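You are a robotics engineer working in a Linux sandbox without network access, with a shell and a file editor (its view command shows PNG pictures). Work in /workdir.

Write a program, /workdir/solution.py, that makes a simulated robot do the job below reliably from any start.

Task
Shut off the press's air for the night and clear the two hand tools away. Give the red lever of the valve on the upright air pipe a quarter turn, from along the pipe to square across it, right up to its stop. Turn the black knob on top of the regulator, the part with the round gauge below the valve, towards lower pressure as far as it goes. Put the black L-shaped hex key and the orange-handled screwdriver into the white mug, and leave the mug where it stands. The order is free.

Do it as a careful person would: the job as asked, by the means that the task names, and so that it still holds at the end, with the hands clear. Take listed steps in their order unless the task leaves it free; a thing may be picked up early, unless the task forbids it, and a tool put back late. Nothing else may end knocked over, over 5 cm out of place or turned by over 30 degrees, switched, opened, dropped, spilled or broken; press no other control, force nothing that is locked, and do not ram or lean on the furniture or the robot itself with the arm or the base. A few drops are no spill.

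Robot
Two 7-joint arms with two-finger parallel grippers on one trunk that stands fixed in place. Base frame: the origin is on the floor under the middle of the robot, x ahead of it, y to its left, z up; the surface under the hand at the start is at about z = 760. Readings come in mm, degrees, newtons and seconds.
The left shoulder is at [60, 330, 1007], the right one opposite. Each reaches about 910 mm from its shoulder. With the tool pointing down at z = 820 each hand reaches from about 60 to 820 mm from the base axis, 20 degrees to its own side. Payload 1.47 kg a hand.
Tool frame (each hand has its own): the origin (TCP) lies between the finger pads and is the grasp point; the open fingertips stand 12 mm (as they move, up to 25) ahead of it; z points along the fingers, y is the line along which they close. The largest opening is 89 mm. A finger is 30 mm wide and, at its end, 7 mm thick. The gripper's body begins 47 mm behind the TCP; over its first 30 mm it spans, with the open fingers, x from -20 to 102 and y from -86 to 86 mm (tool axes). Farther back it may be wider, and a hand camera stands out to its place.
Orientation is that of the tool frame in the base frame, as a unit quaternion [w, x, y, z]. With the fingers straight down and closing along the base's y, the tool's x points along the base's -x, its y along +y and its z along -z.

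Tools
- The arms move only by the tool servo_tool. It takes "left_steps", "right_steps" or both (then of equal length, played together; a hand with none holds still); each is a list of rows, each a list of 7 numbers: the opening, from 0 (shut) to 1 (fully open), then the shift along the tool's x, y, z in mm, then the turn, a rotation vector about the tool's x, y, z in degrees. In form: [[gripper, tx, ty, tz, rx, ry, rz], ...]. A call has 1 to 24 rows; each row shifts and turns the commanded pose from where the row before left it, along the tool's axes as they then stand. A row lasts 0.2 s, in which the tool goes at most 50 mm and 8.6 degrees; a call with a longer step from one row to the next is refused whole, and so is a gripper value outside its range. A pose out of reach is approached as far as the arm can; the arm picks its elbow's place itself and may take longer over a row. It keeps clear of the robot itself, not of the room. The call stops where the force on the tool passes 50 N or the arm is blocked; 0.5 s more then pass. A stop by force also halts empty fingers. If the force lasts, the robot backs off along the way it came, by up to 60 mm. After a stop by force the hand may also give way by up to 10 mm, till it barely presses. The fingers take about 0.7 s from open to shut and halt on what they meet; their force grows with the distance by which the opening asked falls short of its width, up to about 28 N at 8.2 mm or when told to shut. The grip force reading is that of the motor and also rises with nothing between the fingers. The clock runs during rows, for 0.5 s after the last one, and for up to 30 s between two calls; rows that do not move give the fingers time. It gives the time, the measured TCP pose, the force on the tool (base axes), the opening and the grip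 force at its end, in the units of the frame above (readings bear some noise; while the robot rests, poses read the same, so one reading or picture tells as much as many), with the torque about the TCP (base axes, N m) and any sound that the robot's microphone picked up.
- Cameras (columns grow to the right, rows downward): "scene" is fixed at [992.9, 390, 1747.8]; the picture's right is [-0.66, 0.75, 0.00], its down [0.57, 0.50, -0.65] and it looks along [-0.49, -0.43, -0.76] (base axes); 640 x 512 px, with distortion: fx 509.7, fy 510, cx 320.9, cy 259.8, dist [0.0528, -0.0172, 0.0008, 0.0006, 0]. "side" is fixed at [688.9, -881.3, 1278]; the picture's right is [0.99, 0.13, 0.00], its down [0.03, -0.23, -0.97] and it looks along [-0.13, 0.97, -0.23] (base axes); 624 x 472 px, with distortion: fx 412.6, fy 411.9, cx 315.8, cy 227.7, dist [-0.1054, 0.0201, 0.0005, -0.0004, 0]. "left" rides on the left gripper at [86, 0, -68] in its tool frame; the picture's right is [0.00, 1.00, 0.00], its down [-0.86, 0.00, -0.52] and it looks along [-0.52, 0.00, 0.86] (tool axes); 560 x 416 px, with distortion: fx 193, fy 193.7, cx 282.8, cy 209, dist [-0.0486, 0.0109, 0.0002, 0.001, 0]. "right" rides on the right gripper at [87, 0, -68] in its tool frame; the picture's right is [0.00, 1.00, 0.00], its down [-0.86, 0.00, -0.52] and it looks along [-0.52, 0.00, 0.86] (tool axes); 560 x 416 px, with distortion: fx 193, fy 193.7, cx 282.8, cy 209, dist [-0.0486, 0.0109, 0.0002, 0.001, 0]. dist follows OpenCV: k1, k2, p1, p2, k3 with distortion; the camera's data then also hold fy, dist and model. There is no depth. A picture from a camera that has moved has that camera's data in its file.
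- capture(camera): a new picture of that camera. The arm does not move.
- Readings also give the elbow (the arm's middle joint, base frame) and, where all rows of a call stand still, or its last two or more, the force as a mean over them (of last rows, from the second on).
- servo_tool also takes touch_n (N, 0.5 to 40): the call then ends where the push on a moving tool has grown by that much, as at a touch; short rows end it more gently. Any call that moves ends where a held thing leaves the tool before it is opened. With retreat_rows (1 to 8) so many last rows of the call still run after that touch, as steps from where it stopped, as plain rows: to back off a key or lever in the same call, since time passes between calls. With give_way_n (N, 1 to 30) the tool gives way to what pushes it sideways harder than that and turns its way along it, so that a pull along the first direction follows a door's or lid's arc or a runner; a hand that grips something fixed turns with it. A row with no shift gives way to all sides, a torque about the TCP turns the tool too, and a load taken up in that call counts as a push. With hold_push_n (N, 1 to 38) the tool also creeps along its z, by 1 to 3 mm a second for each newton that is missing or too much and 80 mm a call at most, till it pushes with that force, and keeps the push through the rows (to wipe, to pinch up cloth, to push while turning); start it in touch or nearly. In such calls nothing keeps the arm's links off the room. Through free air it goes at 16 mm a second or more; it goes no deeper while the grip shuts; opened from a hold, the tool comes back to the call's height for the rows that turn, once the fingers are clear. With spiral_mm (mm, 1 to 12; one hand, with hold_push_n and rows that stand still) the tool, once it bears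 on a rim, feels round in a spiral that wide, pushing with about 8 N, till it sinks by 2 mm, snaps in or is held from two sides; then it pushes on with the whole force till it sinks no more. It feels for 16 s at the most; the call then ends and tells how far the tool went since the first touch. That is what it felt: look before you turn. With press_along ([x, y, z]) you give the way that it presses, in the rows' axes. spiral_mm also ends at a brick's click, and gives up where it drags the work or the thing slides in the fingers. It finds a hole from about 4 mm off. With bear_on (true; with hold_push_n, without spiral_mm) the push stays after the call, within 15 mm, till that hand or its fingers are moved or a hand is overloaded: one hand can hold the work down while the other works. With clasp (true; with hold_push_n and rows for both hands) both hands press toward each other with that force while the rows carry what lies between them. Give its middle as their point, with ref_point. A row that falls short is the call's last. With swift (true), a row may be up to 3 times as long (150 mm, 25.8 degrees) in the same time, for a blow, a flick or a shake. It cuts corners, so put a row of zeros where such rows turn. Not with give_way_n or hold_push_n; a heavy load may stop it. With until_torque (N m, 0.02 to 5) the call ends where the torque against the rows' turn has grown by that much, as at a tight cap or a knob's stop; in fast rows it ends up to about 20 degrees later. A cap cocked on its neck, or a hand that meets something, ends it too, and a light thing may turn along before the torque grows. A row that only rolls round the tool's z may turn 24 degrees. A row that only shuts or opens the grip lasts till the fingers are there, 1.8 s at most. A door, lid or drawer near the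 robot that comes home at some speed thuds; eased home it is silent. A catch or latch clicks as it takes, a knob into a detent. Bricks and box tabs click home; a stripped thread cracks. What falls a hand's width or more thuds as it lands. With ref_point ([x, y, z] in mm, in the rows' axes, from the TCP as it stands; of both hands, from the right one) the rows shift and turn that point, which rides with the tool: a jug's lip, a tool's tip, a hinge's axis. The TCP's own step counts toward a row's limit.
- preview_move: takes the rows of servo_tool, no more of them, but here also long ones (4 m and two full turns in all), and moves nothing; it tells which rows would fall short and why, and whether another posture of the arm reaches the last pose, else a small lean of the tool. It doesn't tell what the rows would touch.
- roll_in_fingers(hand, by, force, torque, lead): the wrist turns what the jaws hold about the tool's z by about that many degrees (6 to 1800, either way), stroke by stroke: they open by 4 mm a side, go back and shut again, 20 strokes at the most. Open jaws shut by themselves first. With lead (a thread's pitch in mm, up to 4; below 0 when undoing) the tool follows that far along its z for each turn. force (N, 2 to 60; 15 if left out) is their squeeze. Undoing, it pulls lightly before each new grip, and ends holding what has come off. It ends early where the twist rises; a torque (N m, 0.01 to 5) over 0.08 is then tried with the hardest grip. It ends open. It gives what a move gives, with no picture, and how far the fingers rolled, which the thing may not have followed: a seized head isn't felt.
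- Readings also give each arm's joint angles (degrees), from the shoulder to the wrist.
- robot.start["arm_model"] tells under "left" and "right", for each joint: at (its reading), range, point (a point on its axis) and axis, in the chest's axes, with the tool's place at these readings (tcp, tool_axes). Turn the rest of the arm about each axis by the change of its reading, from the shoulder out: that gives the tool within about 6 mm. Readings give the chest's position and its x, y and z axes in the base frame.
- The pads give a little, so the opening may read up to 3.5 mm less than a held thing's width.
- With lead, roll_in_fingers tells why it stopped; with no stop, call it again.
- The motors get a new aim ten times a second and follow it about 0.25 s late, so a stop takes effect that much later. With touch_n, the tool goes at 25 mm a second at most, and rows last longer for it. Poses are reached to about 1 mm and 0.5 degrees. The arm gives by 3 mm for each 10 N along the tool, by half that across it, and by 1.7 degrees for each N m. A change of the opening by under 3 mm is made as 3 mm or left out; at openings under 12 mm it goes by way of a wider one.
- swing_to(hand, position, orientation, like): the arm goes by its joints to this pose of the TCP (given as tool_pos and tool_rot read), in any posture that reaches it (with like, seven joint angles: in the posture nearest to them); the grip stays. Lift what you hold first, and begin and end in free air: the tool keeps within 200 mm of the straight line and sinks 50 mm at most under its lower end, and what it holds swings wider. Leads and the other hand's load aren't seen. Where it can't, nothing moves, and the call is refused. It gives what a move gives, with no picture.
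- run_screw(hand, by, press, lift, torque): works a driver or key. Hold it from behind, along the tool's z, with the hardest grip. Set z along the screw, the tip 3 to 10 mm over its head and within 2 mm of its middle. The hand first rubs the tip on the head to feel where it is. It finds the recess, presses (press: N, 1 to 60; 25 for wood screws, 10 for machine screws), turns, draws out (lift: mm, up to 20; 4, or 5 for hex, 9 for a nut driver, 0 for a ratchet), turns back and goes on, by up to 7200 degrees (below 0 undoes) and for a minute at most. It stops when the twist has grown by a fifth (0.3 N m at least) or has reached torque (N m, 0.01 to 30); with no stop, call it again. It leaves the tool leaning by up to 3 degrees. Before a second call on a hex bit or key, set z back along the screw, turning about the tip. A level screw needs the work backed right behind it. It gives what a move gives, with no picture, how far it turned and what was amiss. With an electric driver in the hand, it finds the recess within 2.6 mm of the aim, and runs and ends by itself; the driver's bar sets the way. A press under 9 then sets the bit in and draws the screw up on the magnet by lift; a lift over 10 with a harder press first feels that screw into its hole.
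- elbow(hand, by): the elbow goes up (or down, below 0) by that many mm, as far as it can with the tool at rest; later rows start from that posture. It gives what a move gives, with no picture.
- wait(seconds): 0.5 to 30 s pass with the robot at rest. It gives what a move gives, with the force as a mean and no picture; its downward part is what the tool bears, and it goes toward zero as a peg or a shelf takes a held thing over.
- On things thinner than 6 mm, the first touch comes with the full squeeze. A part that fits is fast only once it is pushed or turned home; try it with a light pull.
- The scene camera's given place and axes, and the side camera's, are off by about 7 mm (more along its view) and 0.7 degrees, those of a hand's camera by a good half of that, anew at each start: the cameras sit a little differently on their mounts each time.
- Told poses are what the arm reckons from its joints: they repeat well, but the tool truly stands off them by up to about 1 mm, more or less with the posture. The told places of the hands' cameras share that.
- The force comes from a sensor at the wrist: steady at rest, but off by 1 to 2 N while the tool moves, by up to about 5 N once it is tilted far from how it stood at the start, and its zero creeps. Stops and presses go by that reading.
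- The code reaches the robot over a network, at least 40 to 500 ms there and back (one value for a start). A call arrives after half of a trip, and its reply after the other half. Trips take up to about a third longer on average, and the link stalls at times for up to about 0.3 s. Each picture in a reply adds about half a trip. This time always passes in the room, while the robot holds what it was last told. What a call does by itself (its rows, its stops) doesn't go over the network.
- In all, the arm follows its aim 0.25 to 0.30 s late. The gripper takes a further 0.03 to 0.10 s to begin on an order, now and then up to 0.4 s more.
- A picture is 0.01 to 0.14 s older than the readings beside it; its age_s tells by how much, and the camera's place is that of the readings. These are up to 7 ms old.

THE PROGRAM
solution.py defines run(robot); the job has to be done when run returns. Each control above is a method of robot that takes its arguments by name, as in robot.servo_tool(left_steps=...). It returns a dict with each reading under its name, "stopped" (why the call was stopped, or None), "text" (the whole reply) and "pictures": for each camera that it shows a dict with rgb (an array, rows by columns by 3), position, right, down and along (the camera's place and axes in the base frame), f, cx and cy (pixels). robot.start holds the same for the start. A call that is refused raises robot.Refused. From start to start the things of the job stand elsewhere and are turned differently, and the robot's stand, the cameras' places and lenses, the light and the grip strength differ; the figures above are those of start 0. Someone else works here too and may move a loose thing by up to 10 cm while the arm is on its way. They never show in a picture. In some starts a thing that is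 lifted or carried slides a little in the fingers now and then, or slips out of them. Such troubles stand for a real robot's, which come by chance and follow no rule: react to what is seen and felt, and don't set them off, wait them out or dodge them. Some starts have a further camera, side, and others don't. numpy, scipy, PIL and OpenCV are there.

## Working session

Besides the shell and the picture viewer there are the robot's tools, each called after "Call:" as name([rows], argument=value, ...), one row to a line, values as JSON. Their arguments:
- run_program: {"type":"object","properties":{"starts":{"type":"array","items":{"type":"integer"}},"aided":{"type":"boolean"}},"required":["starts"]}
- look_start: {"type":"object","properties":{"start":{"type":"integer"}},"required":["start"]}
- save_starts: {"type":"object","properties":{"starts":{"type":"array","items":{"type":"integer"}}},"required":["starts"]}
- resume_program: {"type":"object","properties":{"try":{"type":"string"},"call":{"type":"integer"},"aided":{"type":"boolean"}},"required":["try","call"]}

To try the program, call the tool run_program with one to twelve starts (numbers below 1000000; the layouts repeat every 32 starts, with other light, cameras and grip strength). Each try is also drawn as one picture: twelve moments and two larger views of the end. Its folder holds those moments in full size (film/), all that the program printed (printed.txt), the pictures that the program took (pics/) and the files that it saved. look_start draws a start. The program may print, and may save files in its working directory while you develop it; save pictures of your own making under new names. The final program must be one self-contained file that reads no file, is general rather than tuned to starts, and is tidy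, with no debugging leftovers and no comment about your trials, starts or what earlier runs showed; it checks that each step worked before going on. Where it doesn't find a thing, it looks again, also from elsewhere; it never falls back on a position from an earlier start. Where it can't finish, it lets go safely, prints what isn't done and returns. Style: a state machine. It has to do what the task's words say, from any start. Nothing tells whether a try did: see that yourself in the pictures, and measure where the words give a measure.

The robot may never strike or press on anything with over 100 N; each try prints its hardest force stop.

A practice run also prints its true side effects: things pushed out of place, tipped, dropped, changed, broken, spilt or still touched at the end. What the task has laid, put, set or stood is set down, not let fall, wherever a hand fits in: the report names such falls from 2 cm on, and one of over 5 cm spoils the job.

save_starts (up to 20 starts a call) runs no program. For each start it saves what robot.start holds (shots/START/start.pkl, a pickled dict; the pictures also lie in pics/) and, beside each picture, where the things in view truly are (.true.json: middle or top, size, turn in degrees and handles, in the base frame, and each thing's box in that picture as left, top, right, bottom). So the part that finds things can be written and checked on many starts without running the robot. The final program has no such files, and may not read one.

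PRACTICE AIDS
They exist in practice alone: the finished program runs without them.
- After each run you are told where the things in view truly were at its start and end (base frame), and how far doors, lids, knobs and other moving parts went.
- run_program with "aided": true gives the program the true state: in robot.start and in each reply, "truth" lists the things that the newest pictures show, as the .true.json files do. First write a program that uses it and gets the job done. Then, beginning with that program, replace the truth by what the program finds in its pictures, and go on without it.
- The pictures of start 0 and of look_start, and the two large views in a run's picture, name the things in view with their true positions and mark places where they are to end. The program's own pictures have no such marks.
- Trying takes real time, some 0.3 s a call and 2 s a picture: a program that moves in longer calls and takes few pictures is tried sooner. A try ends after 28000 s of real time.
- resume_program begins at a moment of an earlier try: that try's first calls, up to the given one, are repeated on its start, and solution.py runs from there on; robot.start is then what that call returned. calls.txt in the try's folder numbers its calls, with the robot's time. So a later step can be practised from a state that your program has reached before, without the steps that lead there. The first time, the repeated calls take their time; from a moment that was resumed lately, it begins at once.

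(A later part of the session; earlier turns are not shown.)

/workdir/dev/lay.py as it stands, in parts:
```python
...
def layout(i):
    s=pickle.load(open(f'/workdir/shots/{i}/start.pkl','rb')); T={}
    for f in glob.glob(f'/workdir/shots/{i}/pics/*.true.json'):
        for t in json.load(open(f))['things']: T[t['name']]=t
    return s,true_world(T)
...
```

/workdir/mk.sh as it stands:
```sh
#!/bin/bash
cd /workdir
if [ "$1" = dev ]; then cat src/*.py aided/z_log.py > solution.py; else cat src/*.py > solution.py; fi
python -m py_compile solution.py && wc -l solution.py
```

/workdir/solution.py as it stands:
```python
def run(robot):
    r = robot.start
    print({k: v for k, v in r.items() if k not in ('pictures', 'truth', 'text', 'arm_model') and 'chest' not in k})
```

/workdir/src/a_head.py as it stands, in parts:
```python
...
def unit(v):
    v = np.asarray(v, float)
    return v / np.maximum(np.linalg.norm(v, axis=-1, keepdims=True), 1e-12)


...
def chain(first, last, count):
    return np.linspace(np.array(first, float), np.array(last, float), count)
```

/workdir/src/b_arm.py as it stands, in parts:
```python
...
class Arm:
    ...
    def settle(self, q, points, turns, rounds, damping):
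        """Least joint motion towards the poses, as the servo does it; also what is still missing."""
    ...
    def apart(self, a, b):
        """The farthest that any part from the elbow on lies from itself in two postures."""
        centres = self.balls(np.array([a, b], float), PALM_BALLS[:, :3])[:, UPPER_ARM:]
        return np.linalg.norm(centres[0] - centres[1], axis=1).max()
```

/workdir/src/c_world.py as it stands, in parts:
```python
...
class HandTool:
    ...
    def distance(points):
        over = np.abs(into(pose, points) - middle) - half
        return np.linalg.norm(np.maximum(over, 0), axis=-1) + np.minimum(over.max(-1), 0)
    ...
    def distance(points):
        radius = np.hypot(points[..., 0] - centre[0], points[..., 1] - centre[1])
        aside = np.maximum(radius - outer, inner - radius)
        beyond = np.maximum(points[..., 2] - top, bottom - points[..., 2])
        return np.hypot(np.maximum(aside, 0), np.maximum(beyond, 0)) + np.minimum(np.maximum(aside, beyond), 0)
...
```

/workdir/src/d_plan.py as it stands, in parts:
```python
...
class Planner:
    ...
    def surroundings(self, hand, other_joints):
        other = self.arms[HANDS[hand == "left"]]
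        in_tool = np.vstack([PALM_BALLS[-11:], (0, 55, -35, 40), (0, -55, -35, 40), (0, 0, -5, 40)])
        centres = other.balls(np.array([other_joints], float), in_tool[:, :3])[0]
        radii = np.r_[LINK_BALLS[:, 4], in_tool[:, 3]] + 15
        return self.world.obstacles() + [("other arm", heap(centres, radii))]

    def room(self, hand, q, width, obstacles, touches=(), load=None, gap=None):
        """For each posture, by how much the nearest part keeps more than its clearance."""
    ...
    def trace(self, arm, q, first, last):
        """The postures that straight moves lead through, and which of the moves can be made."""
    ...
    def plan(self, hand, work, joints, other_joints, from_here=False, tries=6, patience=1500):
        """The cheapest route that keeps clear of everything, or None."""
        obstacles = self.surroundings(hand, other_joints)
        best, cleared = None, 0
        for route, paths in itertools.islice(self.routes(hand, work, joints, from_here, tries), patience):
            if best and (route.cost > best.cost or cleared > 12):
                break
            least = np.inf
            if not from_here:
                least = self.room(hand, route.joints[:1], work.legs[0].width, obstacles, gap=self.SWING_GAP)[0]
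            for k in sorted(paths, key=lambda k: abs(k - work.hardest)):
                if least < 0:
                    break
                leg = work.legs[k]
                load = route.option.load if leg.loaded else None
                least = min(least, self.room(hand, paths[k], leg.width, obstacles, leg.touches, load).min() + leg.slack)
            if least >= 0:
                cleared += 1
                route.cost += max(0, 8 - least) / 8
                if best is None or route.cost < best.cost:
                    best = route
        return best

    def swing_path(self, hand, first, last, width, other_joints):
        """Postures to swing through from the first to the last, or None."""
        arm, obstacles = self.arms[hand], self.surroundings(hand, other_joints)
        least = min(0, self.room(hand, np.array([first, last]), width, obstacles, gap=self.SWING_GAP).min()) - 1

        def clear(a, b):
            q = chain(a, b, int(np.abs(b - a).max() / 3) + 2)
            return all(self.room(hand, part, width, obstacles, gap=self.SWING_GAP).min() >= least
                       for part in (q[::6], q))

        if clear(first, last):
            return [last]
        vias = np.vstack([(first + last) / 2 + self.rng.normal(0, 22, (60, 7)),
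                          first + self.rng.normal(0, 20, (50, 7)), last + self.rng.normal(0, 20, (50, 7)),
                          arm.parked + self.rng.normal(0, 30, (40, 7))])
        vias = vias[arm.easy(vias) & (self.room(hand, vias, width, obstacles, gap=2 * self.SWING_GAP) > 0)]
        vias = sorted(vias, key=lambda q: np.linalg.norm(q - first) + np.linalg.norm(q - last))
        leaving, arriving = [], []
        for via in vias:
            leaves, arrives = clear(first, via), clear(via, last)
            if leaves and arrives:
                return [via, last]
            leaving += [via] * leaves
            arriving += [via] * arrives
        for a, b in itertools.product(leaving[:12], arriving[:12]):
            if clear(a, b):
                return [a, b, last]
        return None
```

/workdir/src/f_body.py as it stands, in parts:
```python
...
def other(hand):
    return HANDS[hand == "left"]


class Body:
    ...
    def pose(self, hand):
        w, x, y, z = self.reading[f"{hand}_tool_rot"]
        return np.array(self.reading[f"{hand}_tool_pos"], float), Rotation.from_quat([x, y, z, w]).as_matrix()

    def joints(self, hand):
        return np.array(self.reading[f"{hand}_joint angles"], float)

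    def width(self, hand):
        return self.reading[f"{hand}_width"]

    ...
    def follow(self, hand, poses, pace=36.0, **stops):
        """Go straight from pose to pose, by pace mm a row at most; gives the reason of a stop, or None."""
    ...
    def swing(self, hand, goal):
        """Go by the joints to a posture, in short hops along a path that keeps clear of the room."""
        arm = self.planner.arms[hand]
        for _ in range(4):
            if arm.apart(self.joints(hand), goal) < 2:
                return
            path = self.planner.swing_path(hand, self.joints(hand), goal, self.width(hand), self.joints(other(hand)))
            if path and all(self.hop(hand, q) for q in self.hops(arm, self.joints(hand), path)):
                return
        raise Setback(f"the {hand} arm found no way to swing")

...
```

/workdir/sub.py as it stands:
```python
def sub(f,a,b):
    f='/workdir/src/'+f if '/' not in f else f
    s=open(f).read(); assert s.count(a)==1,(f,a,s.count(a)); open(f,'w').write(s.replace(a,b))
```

```bash
cd /workdir && export OMP_NUM_THREADS=1 && cp -r src old/src_034 2>/dev/null; python - <<'EOF'
from sub import sub
sub('d_plan.py', '''    def swing_path(self, hand, first, last, width, other_joints):
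        """Postures to swing through from the first to the last, or None."""
        arm, obstacles = self.arms[hand], self.surroundings(hand, other_joints)
        least = min(0, self.room(hand, np.array([first, last]), width, obstacles, gap=self.SWING_GAP).min()) - 1

        def clear(a, b):
            q = chain(a, b, int(np.abs(b - a).max() / 3) + 2)
            return all(self.room(hand, part, width, obstacles, gap=self.SWING_GAP).min() >= least
                       for part in (q[::6], q))
''', '''    def swing_room(self, hand, q, width, obstacles):
        return self.room(hand, np.array(q), width, obstacles, gap=self.SWING_GAP)

    def lenient(self, hand, q, width, obstacles):
        """The obstacles, each drawn back by as much as these postures are too near it for a swing."""
        def drawn_back(name, distance):
            lack = max(0, -self.swing_room(hand, q, width, [(name, distance)]).min()) + 1
            return name, lambda points: distance(points) + lack
        return [drawn_back(*obstacle) for obstacle in obstacles]

    def way_out(self, hand, q, width, other_joints):
        """Where a hand that is too near something for a swing gets clear by a straight move, or None."""
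        arm, obstacles = self.arms[hand], self.surroundings(hand, other_joints)
        (point, R), room = arm.pose(q), self.swing_room(hand, [q], width, obstacles)[0]
        if room > -3:
            return None
        ends = point + np.array([length * unit(up * Z - back * R[:, 2]) for length in (40, 80, 120)
                                 for up, back in ((1, 0), (2, 1), (1, 1), (1, 2), (0, 1))])
        postures, points, turns = (np.repeat([each], len(ends), axis=0) for each in (q, point, R))
        paths, fine = self.trace(arm, postures, (points, turns), (ends, turns))
        lenient = self.lenient(hand, [q], width, obstacles)
        gains = [np.minimum(self.swing_room(hand, path, width, obstacles), 15).mean() - room
                 if possible and self.swing_room(hand, path, width, lenient).min() >= 0 else 0
                 for path, possible in zip(paths, fine)]
        return (ends[np.argmax(gains)], R) if max(gains) > 2 else None

    def swing_path(self, hand, first, last, width, other_joints):
        """Postures to swing through from the first to the last, or None."""
        arm, obstacles = self.arms[hand], self.surroundings(hand, other_joints)
        lenient = self.lenient(hand, [first, last], width, obstacles)

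        def clear(a, b):
            q = chain(a, b, int(np.abs(b - a).max() / 3) + 2)
            return all(self.swing_room(hand, part, width, lenient).min() >= 0 for part in (q[::6], q))
''')
sub('d_plan.py', '''self.room(hand, route.joints[:1], work.legs[0].width, obstacles, gap=self.SWING_GAP)[0]''',
 '''self.swing_room(hand, route.joints[:1], work.legs[0].width, obstacles)[0]''')
sub('f_body.py', '''        arm = self.planner.arms[hand]
        for _ in range(4):
            if arm.apart(self.joints(hand), goal) < 2:
                return
            path = self.planner.swing_path(hand, self.joints(hand), goal, self.width(hand), self.joints(other(hand)))
''', '''        arm, rest = self.planner.arms[hand], (self.width(hand), self.joints(other(hand)))
        for _ in range(4):
            if arm.apart(self.joints(hand), goal) < 2:
                return
            in_the_clear = self.planner.way_out(hand, self.joints(hand), *rest)
            if in_the_clear:
                self.follow(hand, [in_the_clear], 25)
            path = self.planner.swing_path(hand, self.joints(hand), goal, *rest)
''')
EOF
./mk.sh dev; cat dev/lay.py | head -40
cd dev; cat > t4.py <<'EOF'
from lay import *
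s,w=layout(1027%32); w.lever=90; w.on_bench.pop(KEY.name); w.in_mug[DRIVER.name]=(np.zeros(3),88*Z)
P=Planner(s,w); arm=P.arms['right']; q=np.array([60.3, 28.5, 25.1, 127.4, -81.7, 101.6, -23.8])
t=time.time()
o=P.way_out('right',q,42,P.arms['left'].parked); print(arm.pose(q),o, time.time()-t)
qq,m=arm.settle(q[None],o[0][None],o[1][None],20,1e-4)
obs=P.surroundings('right',P.arms['left'].parked)
print(qq.round(),P.swing_room('right',qq,42,obs),P.swing_path('right',qq[0],arm.parked,42,P.arms['left'].parked))
EOF
python t4.py
```

```text
1921 solution.py
import sys,glob,json,pickle,time
from scipy import optimize
src=''.join(open(f).read() for f in sorted(glob.glob('/workdir/src/*.py')))
exec(compile(src,'solution','exec'),globals())
def layout(i):
    s=pickle.load(open(f'/workdir/shots/{i}/start.pkl','rb')); T={}
    for f in glob.glob(f'/workdir/shots/{i}/pics/*.true.json'):
        for t in json.load(open(f))['things']: T[t['name']]=t
    return s,true_world(T)
def true_world(T):
    w=World()
    v=T['red air valve']; ax=-unit(v['axis']); p=np.array(v['pivot'])+29*ax
    w.fitting=standing(p[0],p[1],bearing(ax))
    m=T['mug']; w.mug=standing(*(np.array(m['centre'])-18.5*heading(m['yaw']))[:2],m['yaw'])
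    k=T['hex key']; c=np.array(k['centre'])-15.3*heading(k['yaw']+90); w.on_bench[KEY.name]=lying(KEY,c[0],c[1],k['yaw'])
    d=T['cross screwdriver']; w.on_bench[DRIVER.name]=lying(DRIVER,d['centre'][0],d['centre'][1],d['yaw']+180)
    return w
(array([341.0834828 ,  12.91622722, 885.78945043]), array([[-7.66049061e-02,  3.39759953e-01,  9.37387302e-01],
       [ 2.75019563e-02,  9.40512247e-01, -3.38645097e-01],
       [-9.96682241e-01, -1.61896245e-04, -8.13919015e-02]])) (array([324.83562527,  18.78600728, 921.86649033]), array([[-7.66049061e-02,  3.39759953e-01,  9.37387302e-01],
       [ 2.75019563e-02,  9.40512247e-01, -3.38645097e-01],
       [-9.96682241e-01, -1.61896245e-04, -8.13919015e-02]])) 0.04277610778808594
[[ 61.  23.  27. 128. -79. 103. -28.]] [-17.10813203] None
```

```bash
cd /workdir/dev && export OMP_NUM_THREADS=1 && python t3.py; cat >> t4.py <<'EOF'
point,R=arm.pose(q); hand='right'; width=42
ends = point + np.array([length * unit(up * Z - back * R[:, 2]) for length in (40, 80, 120) for up, back in ((1, 0), (2, 1), (1, 1), (1, 2), (0, 1))])
postures, points, turns = (np.repeat([each], len(ends), axis=0) for each in (q, point, R))
paths, fine = P.trace(arm, postures, (points, turns), (ends, turns))
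len_=P.lenient(hand,[q],width,obs)
for e,p,f in zip(ends,paths,fine): print((e-point).round(),f,P.swing_room(hand,p,width,obs).round(),P.swing_room(hand,p,width,len_).min().round(1))
EOF
python t4.py
```

```text
bench 17.6 20 [259.  42. 803.]
robot 37.5 -6 [ 99.  53. 969.]
mug 39.1 23 [367.  29. 873.]
mug -12.1 21 [369.  29. 896.]
other arm 46.3 -7 [124. 112. 998.]
(array([341.0834828 ,  12.91622722, 885.78945043]), array([[-7.66049061e-02,  3.39759953e-01,  9.37387302e-01],
       [ 2.75019563e-02,  9.40512247e-01, -3.38645097e-01],
       [-9.96682241e-01, -1.61896245e-04, -8.13919015e-02]])) [ True]
[-34. -82. -67. -80. -99. -65. -20.  33.  85. 137. 135. 129. 124. 119.
 114. 108. 102.  95.  86.  74.]
0 [[ 60.  28.  25. 127. -82. 102. -24.]] [-34.] False
30 [[ 60.  24.  26. 129. -81. 101. -27.]] [-34.] False
60 [[ 59.  19.  27. 129. -80. 101. -31.]] [-34.] True
90 [[ 58.  14.  28. 130. -79. 100. -35.]] [-32.] True
120 [[ 57.  10.  29. 130. -78. 100. -39.]] [-3.] True
(array([341.0834828 ,  12.91622722, 885.78945043]), array([[-7.66049061e-02,  3.39759953e-01,  9.37387302e-01],
       [ 2.75019563e-02,  9.40512247e-01, -3.38645097e-01],
       [-9.96682241e-01, -1.61896245e-04, -8.13919015e-02]])) (array([324.83562527,  18.78600728, 921.86649033]), array([[-7.66049061e-02,  3.39759953e-01,  9.37387302e-01],
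       [ 2.75019563e-02,  9.40512247e-01, -3.38645097e-01],
       [-9.96682241e-01, -1.61896245e-04, -8.13919015e-02]])) 0.04337120056152344
[[ 61.  23.  27. 128. -79. 103. -28.]] [-17.10813203] None
[ 0.  0. 40.] True [-34. -34. -34. -34. -34. -34. -34.] 1.0
[-16.   6.  36.] True [-34. -31. -28. -26. -23. -20. -17.] 0.9
[-25.   9.  29.] True [-34. -30. -25. -21. -16. -12.  -7.] -4.8
[-32.  12.  20.] True [-34. -28. -23. -17. -11.  -6.  -9.] -8.3
[-37.  14.   3.] True [-34. -28. -21. -14.  -8.  -7. -10.] -9.5
[ 0.  0. 80.] True [-34. -34. -34. -34. -34. -33. -32.] 1.0
[-32.  12.  72.] True [-34. -28. -23. -17. -11. -10. -15.] -14.0
[-51.  18.  59.] True [-34. -25. -16.  -7. -12. -18. -24.] -23.1
[-65.  23.  40.] True [-34. -23. -11.  -9. -16. -23. -28.] -26.8
[-75.  27.   7.] True [-34. -21.  -8. -10. -17. -23. -27.] -25.6
[  0.   0. 120.] True [-34. -34. -34. -34. -32. -23.  -3.] 1.0
[-49.  18. 108.] True [-34. -26. -17.  -9. -15. -22. -29.] -27.7
[-76.  28.  88.] True [-34. -21.  -7. -15. -24. -31. -37.] -36.2
[-97.  35.  60.] True [-34. -17.  -9. -20. -28. -34. -46.] -45.3
[-112.   41.   10.] True [-34. -14. -10. -20. -27. -34. -45.] -44.4
```

```bash
cd /workdir && export OMP_NUM_THREADS=1 && python - <<'EOF'
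from sub import sub
sub('d_plan.py', '''        (point, R), room = arm.pose(q), self.swing_room(hand, [q], width, obstacles)[0]
        if room > -3:
            return None
        ends = point + np.array([length * unit(up * Z - back * R[:, 2]) for length in (40, 80, 120)
                                 for up, back in ((1, 0), (2, 1), (1, 1), (1, 2), (0, 1))])
        postures, points, turns = (np.repeat([each], len(ends), axis=0) for each in (q, point, R))
        paths, fine = self.trace(arm, postures, (points, turns), (ends, turns))
        lenient = self.lenient(hand, [q], width, obstacles)
        gains = [np.minimum(self.swing_room(hand, path, width, obstacles), 15).mean() - room
                 if possible and self.swing_room(hand, path, width, lenient).min() >= 0 else 0
                 for path, possible in zip(paths, fine)]
        return (ends[np.argmax(gains)], R) if max(gains) > 2 else None
''', '''        (point, R), room = arm.pose(q), self.swing_room(hand, [q], width, obstacles)[0]
        if room > -3:
            return None
        ways = [unit(up * Z - back * R[:, 2]) for up, back in ((1, 1), (2, 1), (4, 1), (8, 1), (1, 2), (1, 0), (0, 1))]
        ends = point + np.array([length * way for length in (40, 80, 120, 160) for way in ways])
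        postures, points, turns = (np.repeat([each], len(ends), axis=0) for each in (q, point, R))
        paths, fine = self.trace(arm, postures, (points, turns), (ends, turns))
        lenient = self.lenient(hand, [q], width, obstacles)
        fine &= [self.swing_room(hand, path, width, lenient).min() >= 0 for path in paths]
        gains = fine * (np.minimum(self.swing_room(hand, paths[:, -1], width, obstacles), 10) - room)
        return (ends[gains.argmax()], R) if gains.max() > 2 else None
''')
EOF
./mk.sh dev; cd dev; python t4.py | head -8
```

```text
1920 solution.py
(array([341.0834828 ,  12.91622722, 885.78945043]), array([[-7.66049061e-02,  3.39759953e-01,  9.37387302e-01],
       [ 2.75019563e-02,  9.40512247e-01, -3.38645097e-01],
       [-9.96682241e-01, -1.61896245e-04, -8.13919015e-02]])) (array([ 341.0834828 ,   12.91622722, 1045.78945043]), array([[-7.66049061e-02,  3.39759953e-01,  9.37387302e-01],
       [ 2.75019563e-02,  9.40512247e-01, -3.38645097e-01],
       [-9.96682241e-01, -1.61896245e-04, -8.13919015e-02]])) 0.07624411582946777
[[ 56.   4.  30. 129. -78.  99. -45.]] [1.52036997] [array([  5.7931008 , -17.59791322,  16.09200224,  98.05242091,
       -22.29845596, 103.51579569, -25.60834028]), array([-35., -25.,   0.,  80.,   0., 122.,   0.])]
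[ 0.  0. 40.] True [-34. -34. -34. -34. -34. -34. -34.] 1.0
```

```bash
cd /workdir && cat solution.py | tail -3; sed -n 118,132p runs/034_start1028/calls.txt | cut -c1-400; echo; sed -n 114,124p runs/034_start1027/calls.txt | cut -c1-400; cat runs/034_start1028/printed.txt | cut -c1-200 | head -20
```

```text
        setattr(job, name, entering(getattr(job, name)))
    job.run()
    print(' ' * 3000)
118 191.2 s swing_to
119 192.7 s swing_to
120 194.3 s swing_to
121 194.4 s capture
122 196.9 s servo_tool
123 198.2 s servo_tool
124 200.1 s servo_tool
125 201.4 s servo_tool
126 202.5 s servo_tool
127 203.5 s servo_tool
128 204.6 s servo_tool
129 206.1 s servo_tool
130 207.9 s servo_tool
131 209.9 s swing_to
132 211.5 s swing_to

114 180.9 s servo_tool
115 182.2 s servo_tool
116 183.3 s servo_tool
117 184.5 s servo_tool
118 190.7 s servo_tool
119 196.1 s servo_tool
120 199.1 s servo_tool
121 200.8 s servo_tool
122 202.4 s servo_tool
123 203.9 s swing_to
124 205.3 s swing_to
Setback in 'prop': the hex key slipped out of the fingers.
Setback in 'prop': the hex key slipped out of the fingers.
Done.
```

```bash
cd /workdir && for r in 039_start1027 040_start1028 041_start1028 042_start1027; do echo == $r; cat runs/$r/printed.txt | cut -c1-900 | head -30; done; ls exp | tail; grep -h -c "slipped" runs/03[0-5]*/printed.txt | paste -sd' '
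```

```text
== 039_start1027
{'stopped': None, 'time_s': 196.1, 'left_tool_pos': [264.7, 472.2, 1312.7], 'left_tool_rot': [-0.008, 0.954, 0.299, 0.027], 'left_ft_force': [0.1, 0.1, -0.1], 'left_torque': [-0.01, 0.02, 0.0], 'left_width': 88.8, 'left_finger_force': 0.0, 'left_joint angles': [-33.0, -25.0, -0.9, 79.9, -0.4, 121.9, 0.7], 'left_elbow': [-4.0, 288.9, 1294.9], 'right_tool_pos': [545.0, -255.1, 784.7], 'right_tool_rot': [0.002, -0.479, 0.878, -0.003], 'right_ft_force': [0.0, -0.2, 0.0], 'right_torque': [0.01, 0.01, -0.01], 'right_width': 6.4, 'right_finger_force': 27.3, 'right_joint angles': [72.7, 49.4, -70.0, 119.5, 58.5, 56.6, 93.0], 'right_elbow': [177.1, -121.0, 1183.8], "right joints allow a turn about the tool's z of": [90.0, -300.0]}
== 040_start1028
{'stopped': None, 'time_s': 206.1, 'left_tool_pos': [264.8, 471.9, 1311.5], 'left_tool_rot': [-0.01, 0.953, 0.302, 0.026], 'left_ft_force': [-0.1, 0.0, 0.1], 'left_mean force': [-0.15, -0.01, 0.01], 'left_torque': [0.0, -0.03, 0.0], 'left_width': 88.9, 'left_finger_force': 0.1, 'left_joint angles': [-33.2, -25.2, -0.7, 80.4, -0.6, 121.6, 1.0], 'left_elbow': [-5.0, 288.1, 1294.1], 'right_tool_pos': [527.9, -263.4, 788.7], 'right_tool_rot': [0.002, 0.727, 0.687, 0.0], 'right_ft_force': [0.3, 0.2, -0.2], 'right_mean force': [0.14, 0.04, 0.36], 'right_torque': [-0.02, 0.06, 0.0], 'right_width': 24.1, 'right_finger_force': 0.1, 'right_joint angles': [-49.5, 32.7, 59.1, 125.4, -41.8, 44.5, -49.1], 'right_elbow': [212.0, -437.9, 1239.0], "right joints allow a turn about the tool's z of": [250.0, -140.0], 'stops so far': '1, the hardest at 50 N'}
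== 041_start1028
{'stopped': None, 'time_s': 203.5, 'left_tool_pos': [264.5, 472.0, 1311.5], 'left_tool_rot': [-0.009, 0.953, 0.302, 0.026], 'left_ft_force': [-0.3, 0.1, 0.0], 'left_mean force': [-0.32, 0.11, -0.03], 'left_torque': [-0.01, -0.05, 0.0], 'left_width': 88.9, 'left_finger_force': 0.1, 'left_joint angles': [-33.2, -25.2, -0.7, 80.4, -0.6, 121.6, 1.0], 'left_elbow': [-5.0, 288.1, 1294.1], 'right_tool_pos': [527.3, -263.6, 784.7], 'right_tool_rot': [0.001, 0.724, 0.69, 0.0], 'right_ft_force': [-2.6, -0.5, 9.7], 'right_mean force': [-2.67, -0.69, 9.72], 'right_torque': [0.0, 0.09, 0.03], 'right_width': 6.1, 'right_finger_force': 27.7, 'right_joint angles': [-49.3, 33.4, 58.7, 125.3, -42.4, 44.3, -49.3], 'right_elbow': [214.0, -439.9, 1237.0], "right joints allow a turn about the tool's z of": [250.0, -140.0]}
== 042_start1027
{'stopped': None, 'time_s': 236.1, 'left_tool_pos': [264.6, 472.5, 1312.4], 'left_tool_rot': [-0.007, 0.954, 0.3, 0.024], 'left_ft_force': [0.4, 0.1, 0.0], 'left_mean force': [0.4, -0.08, 0.04], 'left_torque': [-0.03, 0.06, 0.02], 'left_width': 88.8, 'left_finger_force': 0.1, 'left_joint angles': [-33.5, -24.8, -0.7, 79.8, -0.3, 122.1, 0.6], 'left_elbow': [-3.3, 288.9, 1295.0], 'right_tool_pos': [522.8, -306.6, 784.4], 'right_tool_rot': [0.0, 0.973, 0.229, 0.0], 'right_ft_force': [-2.2, -0.5, 10.6], 'right_mean force': [-2.68, -0.45, 10.14], 'right_torque': [-0.04, 0.07, 0.01], 'right_width': 6.4, 'right_finger_force': 27.3, 'right_joint angles': [36.8, 19.8, -33.6, 129.3, 18.9, 35.4, -37.3], 'right_elbow': [189.9, -269.0, 1268.0], "right joints allow a turn about the tool's z of": [240.0, -150.0], 'stops so far': '1, the hardest at 50 N'}
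x1.py
x2.py
x3.py
0 0 0 0 0 0 0 0 0 0 0 1 1 0 1 2 0 0 0 3 0 0 0 0 0
```

```bash
cd /workdir && grep -h -B6 "Setback in '\(prop\|fetch\)': the hex key slipped" runs/0[23]*/printed.txt | grep -v picture | cut -c1-200 | tail -150
```

```text
        true hex key [540.0, 56.0, 762.0] 16.0 0
Setback in 'prop': the hex key slipped out of the fingers.
--
     #101 t=178 l n1 [861.9, 130.5, 789.4] F [-1.8, -1.0, 0.9] w 24.1  
     #102 t=179 l n3 [862.0, 130.3, 786.7] F [-1.6, -1.3, 1.1] w 24.1 stopped in row 3 (left hand): the force on the tool changed by as much as w 
     #103 t=180 l n2 [862.2, 130.1, 786.6] F [-4.3, -0.7, 5.2] w 24.1  
     #104 t=182 l n1 [863.6, 130.0, 787.8] F [-2.0, -1.0, 6.5] w 6.4  
     #105 t=187 l n22 [608.4, 77.4, 791.0] F [-0.5, -0.5, 4.7] w 0.0  
        true hex key [647.0, 80.0, 763.0] -149.0 0
Setback in 'fetch': the hex key slipped out of the fingers.
--
     #100 t=185 l n1 [518.9, 112.8, 788.9] F [-0.7, 0.3, 0.0] w 23.7  
     #101 t=186 l n3 [519.6, 113.2, 785.0] F [-0.4, 0.5, 0.3] w 23.7 stopped in row 3 (left hand): the force on the tool changed by as much as w 
     #102 t=187 l n2 [519.7, 113.3, 785.0] F [-4.1, 2.5, 8.3] w 24.1  
     #103 t=189 l n1 [520.7, 112.0, 784.8] F [-0.7, -0.1, 7.9] w 6.3  
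     #104 t=194 l n24 [480.7, -21.2, 788.9] F [-0.2, 1.1, 1.1] w 0.0 stopped in row 18 (left hand): the held thing left the tool; the commanded  
        true hex key [468.0, -35.0, 762.0] 84.0 0
Setback in 'prop': the hex key slipped out of the fingers.
--
     #183 t=354 r n2 [539.4, -210.3, 784.3] F [-2.9, -0.6, 7.8] w 24.3  
     #184 t=355 r n1 [539.5, -210.5, 784.2] F [-1.6, -0.6, 8.4] w 6.5  
     #185 t=361 r n24 [615.8, -203.3, 788.5] F [-1.6, 0.5, 5.0] w 0.0  
        true hex key [636.0, -216.0, 762.0] -174.0 0
     #186 t=363 r n24 [638.6, -201.8, 788.4] F [0.0, 0.0, 1.0] w 0.0 stopped in row 7 (right hand): the held thing left the tool; the commanded  
        true hex key [661.0, -209.0, 762.0] -159.0 0
Setback in 'prop': the hex key slipped out of the fingers.
--
     #103 t=174 l n2 [568.5, 123.7, 785.1] F [-3.9, 1.1, 7.7] w 24.6   
     #104 t=175 l n1 [569.4, 122.9, 785.4] F [-1.7, 0.3, 7.7] w 5.9   
     #105 t=180 l n24 [632.1, 73.2, 789.0] F [-1.7, 0.9, 5.7] w 0.0   
        true hex key [630.0, 99.0, 762.0] -49.0 0
     #106 t=186 l n24 [694.7, 21.0, 790.3] F [-0.7, -0.3, 1.5] w 0.0  stopped in row 24 (left hand): the held thing left the tool; the commanded  
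        true hex key [716.0, 39.0, 762.0] -108.0 0
Setback in 'prop': the hex key slipped out of the fingers.
--
     #135 t=241 l n1 [529.4, -16.1, 789.0] F [0.0, -0.2, 0.6] w 23.8   
     #136 t=242 l n3 [529.7, -16.1, 785.2] F [0.0, -0.1, 1.0] w 23.8  stopped in row 3 (left hand): the force on the tool changed by as much as w 
     #137 t=243 l n2 [530.0, -16.2, 785.2] F [-2.8, 2.3, 7.7] w 24.2   
     #138 t=245 l n1 [529.9, -16.5, 785.1] F [-2.6, 1.0, 9.4] w 6.2   
     #139 t=250 l n24 [686.8, 48.6, 797.8] F [-0.7, 0.8, 0.7] w 0.0  stopped in row 22 (left hand): the held thing left the tool; the commanded  
        true hex key [714.0, 33.0, 762.0] -126.0 0
Setback in 'prop': the hex key slipped out of the fingers.
--
     #233 t=467 r n1 [552.8, -151.5, 789.4] F [-0.9, -0.7, 0.3] w 23.7   
     #234 t=468 r n3 [553.2, -151.6, 785.2] F [-1.0, -0.7, 0.6] w 23.7  stopped in row 3 (right hand): the force on the tool changed by as much as  
     #235 t=470 r n2 [553.4, -151.5, 785.1] F [-2.5, -0.8, 7.2] w 23.7   
     #236 t=471 r n1 [553.5, -151.9, 784.8] F [-2.9, -1.5, 7.6] w 6.5   
     #237 t=476 r n22 [643.5, -149.7, 797.4] F [-0.5, -0.3, 0.5] w 0.0  stopped in row 20 (right hand): the held thing left the tool; the commanded 
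        true hex key [640.0, -170.0, 768.0] 150.0 6
Setback in 'prop': the hex key slipped out of the fingers.
--
     #109 t=185 l n1 [632.4, -2.6, 789.5] F [0.3, -0.2, 0.3] w 23.7   
     #110 t=187 l n3 [632.6, -2.6, 785.2] F [-0.1, 0.2, 0.7] w 23.7  stopped in row 3 (left hand): the force on the tool changed by as much as w 
     #111 t=188 l n2 [632.9, -2.8, 785.1] F [-1.9, 1.3, 6.1] w 23.7   
     #112 t=189 l n1 [633.2, -2.6, 784.9] F [-1.3, 1.0, 6.5] w 6.4   
     #113 t=194 l n24 [624.9, 12.9, 789.3] F [-0.2, -0.4, 1.5] w 0.0  stopped in row 20 (left hand): the held thing left the tool; the commanded  
        true hex key [605.0, 27.0, 762.0] 3.0 0
Setback in 'prop': the hex key slipped out of the fingers.
--
     #79 t=137 r n1 [566.7, -310.0, 788.9] F [-0.3, -0.3, 0.1] w 23.6   
     #80 t=139 r n3 [566.9, -310.3, 784.7] F [-0.1, 0.0, 0.7] w 23.6  stopped in row 3 (right hand): the force on the tool changed by as much as  
     #81 t=140 r n2 [566.9, -310.3, 784.7] F [-4.2, -0.4, 8.6] w 23.6   
     #82 t=141 r n1 [567.8, -310.4, 784.6] F [-0.5, -0.6, 6.7] w 6.5   
     #83 t=144 r n21 [623.1, -278.1, 795.7] F [-0.2, -1.2, 1.2] w 0.0  stopped in row 14 (right hand): the held thing left the tool; the commanded 
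        true hex key [643.0, -254.0, 762.0] -169.0 180
Setback in 'prop': the hex key slipped out of the fingers.
--
     #148 t=361 l n1 [555.4, 177.7, 788.1] F [-0.1, 0.3, 0.0] w 23.4   
     #149 t=363 l n3 [555.7, 177.7, 785.7] F [-0.2, 0.1, 0.4] w 23.4  stopped in row 3 (left hand): the force on the tool changed by as much as w 
     #150 t=364 l n2 [556.6, 177.7, 785.3] F [-2.1, 2.1, 7.6] w 23.4   
     #151 t=366 l n1 [556.5, 176.6, 785.5] F [-1.8, 0.3, 8.2] w 6.3   
     #152 t=370 l n24 [683.6, 135.4, 790.0] F [-0.1, 0.4, 2.7] w 0.0  stopped in row 15 (left hand): the force on the tool passed its limit at 50 
        true hex key [674.0, 113.0, 762.0] 107.0 0
Setback in 'prop': the hex key slipped out of the fingers.
--
     #97 t=172 l n1 [653.0, 174.5, 789.0] F [0.4, 0.4, 0.4] w 24.1   
     #98 t=174 l n3 [653.4, 174.4, 785.0] F [0.4, 0.3, 0.2] w 24.1  stopped in row 3 (left hand): the force on the tool changed by as much as w 
     #99 t=175 l n2 [653.4, 174.4, 785.0] F [-1.5, 2.0, 6.2] w 24.1   
     #100 t=176 l n1 [653.1, 172.9, 784.9] F [-1.4, 0.2, 5.8] w 6.3   
     #101 t=180 l n24 [595.3, 195.9, 789.1] F [0.4, 0.0, 1.0] w 0.0  stopped in row 17 (left hand): the held thing left the tool; the commanded  
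        true hex key [580.0, 177.0, 762.0] 77.0 0
Setback in 'prop': the hex key slipped out of the fingers.
--
     #117 t=214 l n1 [613.0, 189.7, 788.8] F [-0.2, -0.1, 0.1] w 23.7   
     #118 t=215 l n3 [613.3, 189.6, 785.0] F [0.3, 0.4, 0.6] w 23.7  stopped in row 3 (left hand): the force on the tool changed by as much as w 
     #119 t=216 l n2 [613.6, 189.5, 784.9] F [-3.0, 1.6, 7.4] w 24.1   
     #120 t=218 l n1 [614.2, 189.6, 784.7] F [-1.3, -0.3, 7.4] w 6.3   
     #121 t=221 l n24 [563.2, 200.7, 789.0] F [-0.4, 0.1, 0.5] w 0.0  stopped in row 12 (left hand): the held thing left the tool; the commanded  
        true hex key [542.0, 193.0, 762.0] 53.0 0
Setback in 'prop': the hex key slipped out of the fingers.
--
     #111 t=208 r n2 [648.9, -5.0, 785.0] F [-2.8, -1.3, 5.8] w 23.5   
     #112 t=209 r n1 [649.3, -5.3, 784.9] F [-0.5, -0.6, 5.3] w 6.5   
     #113 t=214 r n24 [625.5, -2.2, 785.8] F [-0.6, 0.3, -0.6] w 6.5   
        true hex key [613.0, -23.0, 764.0] 95.0 1
     #114 t=220 r n24 [604.3, 0.9, 789.1] F [-0.6, 0.3, 0.7] w 0.0  stopped in row 23 (right hand): the held thing left the tool; the commanded 
        true hex key [579.0, -1.0, 762.0] 46.0 0
Setback in 'prop': the hex key slipped out of the fingers.
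--
     #109 t=177 l n3 [862.2, 128.9, 787.2] F [0.4, -0.2, -0.2] w 23.7  stopped in row 3 (left hand): the force on the tool changed by as much as w 
     #110 t=178 l n2 [862.2, 129.1, 787.1] F [-2.7, 0.2, 4.9] w 23.7   
     #111 t=179 l n1 [863.2, 130.0, 787.8] F [-1.1, 0.1, 5.7] w 6.3   
        true hex key [901.0, 132.0, 763.0] -149.0 0
     #112 t=184 l n22 [608.4, 76.5, 790.8] F [1.5, 0.0, 5.0] w 0.0   
        true hex key [647.0, 78.0, 762.0] -151.0 0
Setback in 'fetch': the hex key slipped out of the fingers.
--
     #139 t=248 l n24 [666.6, 55.7, 785.5] F [0.1, 0.3, 0.1] w 6.4   
        true hex key [686.0, 69.0, 763.0] -106.0 0
     #140 t=254 l n24 [665.5, 162.2, 785.0] F [0.1, 0.4, 0.1] w 6.4   
        true hex key [661.0, 185.0, 763.0] -39.0 0
     #141 t=257 l n24 [666.6, 201.7, 789.0] F [0.0, 0.2, 1.4] w 0.0  stopped in row 10 (left hand): the held thing left the tool; the commanded  
        true hex key [655.0, 219.0, 762.0] -20.0 0
Setback in 'prop': the hex key slipped out of the fingers.
--
     #121 t=237 l n2 [637.6, 148.2, 784.4] F [-2.3, 1.1, 6.4] w 24.0   
     #122 t=239 l n1 [637.8, 148.8, 784.4] F [-1.6, 0.7, 6.7] w 6.4   
     #123 t=245 l n24 [633.8, 33.4, 788.6] F [-0.8, 1.7, 5.0] w 0.0   
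        true hex key [657.0, 18.0, 762.0] -178.0 0
     #124 t=250 l n24 [627.4, -52.9, 792.6] F [0.2, 0.3, -0.2] w 0.0  stopped in row 22 (left hand): the held thing left the tool; the commanded  
        true hex key [636.0, -83.0, 762.0] 136.0 0
Setback in 'prop': the hex key slipped out of the fingers.
--
     #140 t=261 l n24 [625.8, 9.3, 785.4] F [-0.2, 0.3, 0.5] w 6.5   
        true hex key [612.0, 30.0, 763.0] -19.0 0
     #141 t=266 l n24 [619.4, 24.4, 786.0] F [0.1, 0.4, 0.4] w 6.5   
        true hex key [633.0, 44.0, 764.0] -85.0 0
     #142 t=272 l n22 [636.5, 80.5, 795.2] F [-0.1, 0.3, 1.1] w 0.0  stopped in row 22 (left hand): the held thing left the tool; the commanded  
        true hex key [654.0, 79.0, 769.0] -114.0 8
Setback in 'prop': the hex key slipped out of the fingers.
--
     #129 t=224 l n1 [633.0, -1.4, 789.4] F [0.2, 0.3, 0.1] w 23.6   
     #130 t=226 l n3 [633.6, -1.9, 785.3] F [0.1, 0.8, 0.6] w 23.6  stopped in row 3 (left hand): the force on the tool changed by as much as w 
     #131 t=227 l n2 [633.9, -2.2, 785.3] F [-0.1, 1.3, 5.5] w 23.6   
     #132 t=228 l n1 [633.9, -2.0, 785.1] F [-0.9, 1.9, 7.0] w 6.4   
     #133 t=233 l n24 [618.1, 17.0, 789.4] F [0.2, 0.5, 1.1] w 0.0  stopped in row 21 (left hand): the held thing left the tool; the commanded  
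        true hex key [598.0, 32.0, 762.0] 1.0 0
Setback in 'prop': the hex key slipped out of the fingers.
--
Setback in 'prop': the fingers did not close on the hex key.
Setback in 'prop': the hex key slipped out of the fingers.
--
Setback in 'prop': the hex key slipped out of the fingers.
--
Setback in 'prop': the hex key slipped out of the fingers.
--
Setback in 'prop': the hex key slipped out of the fingers.
Setback in 'prop': the hex key slipped out of the fingers.
--
Setback in 'prop': the hex key slipped out of the fingers.
```

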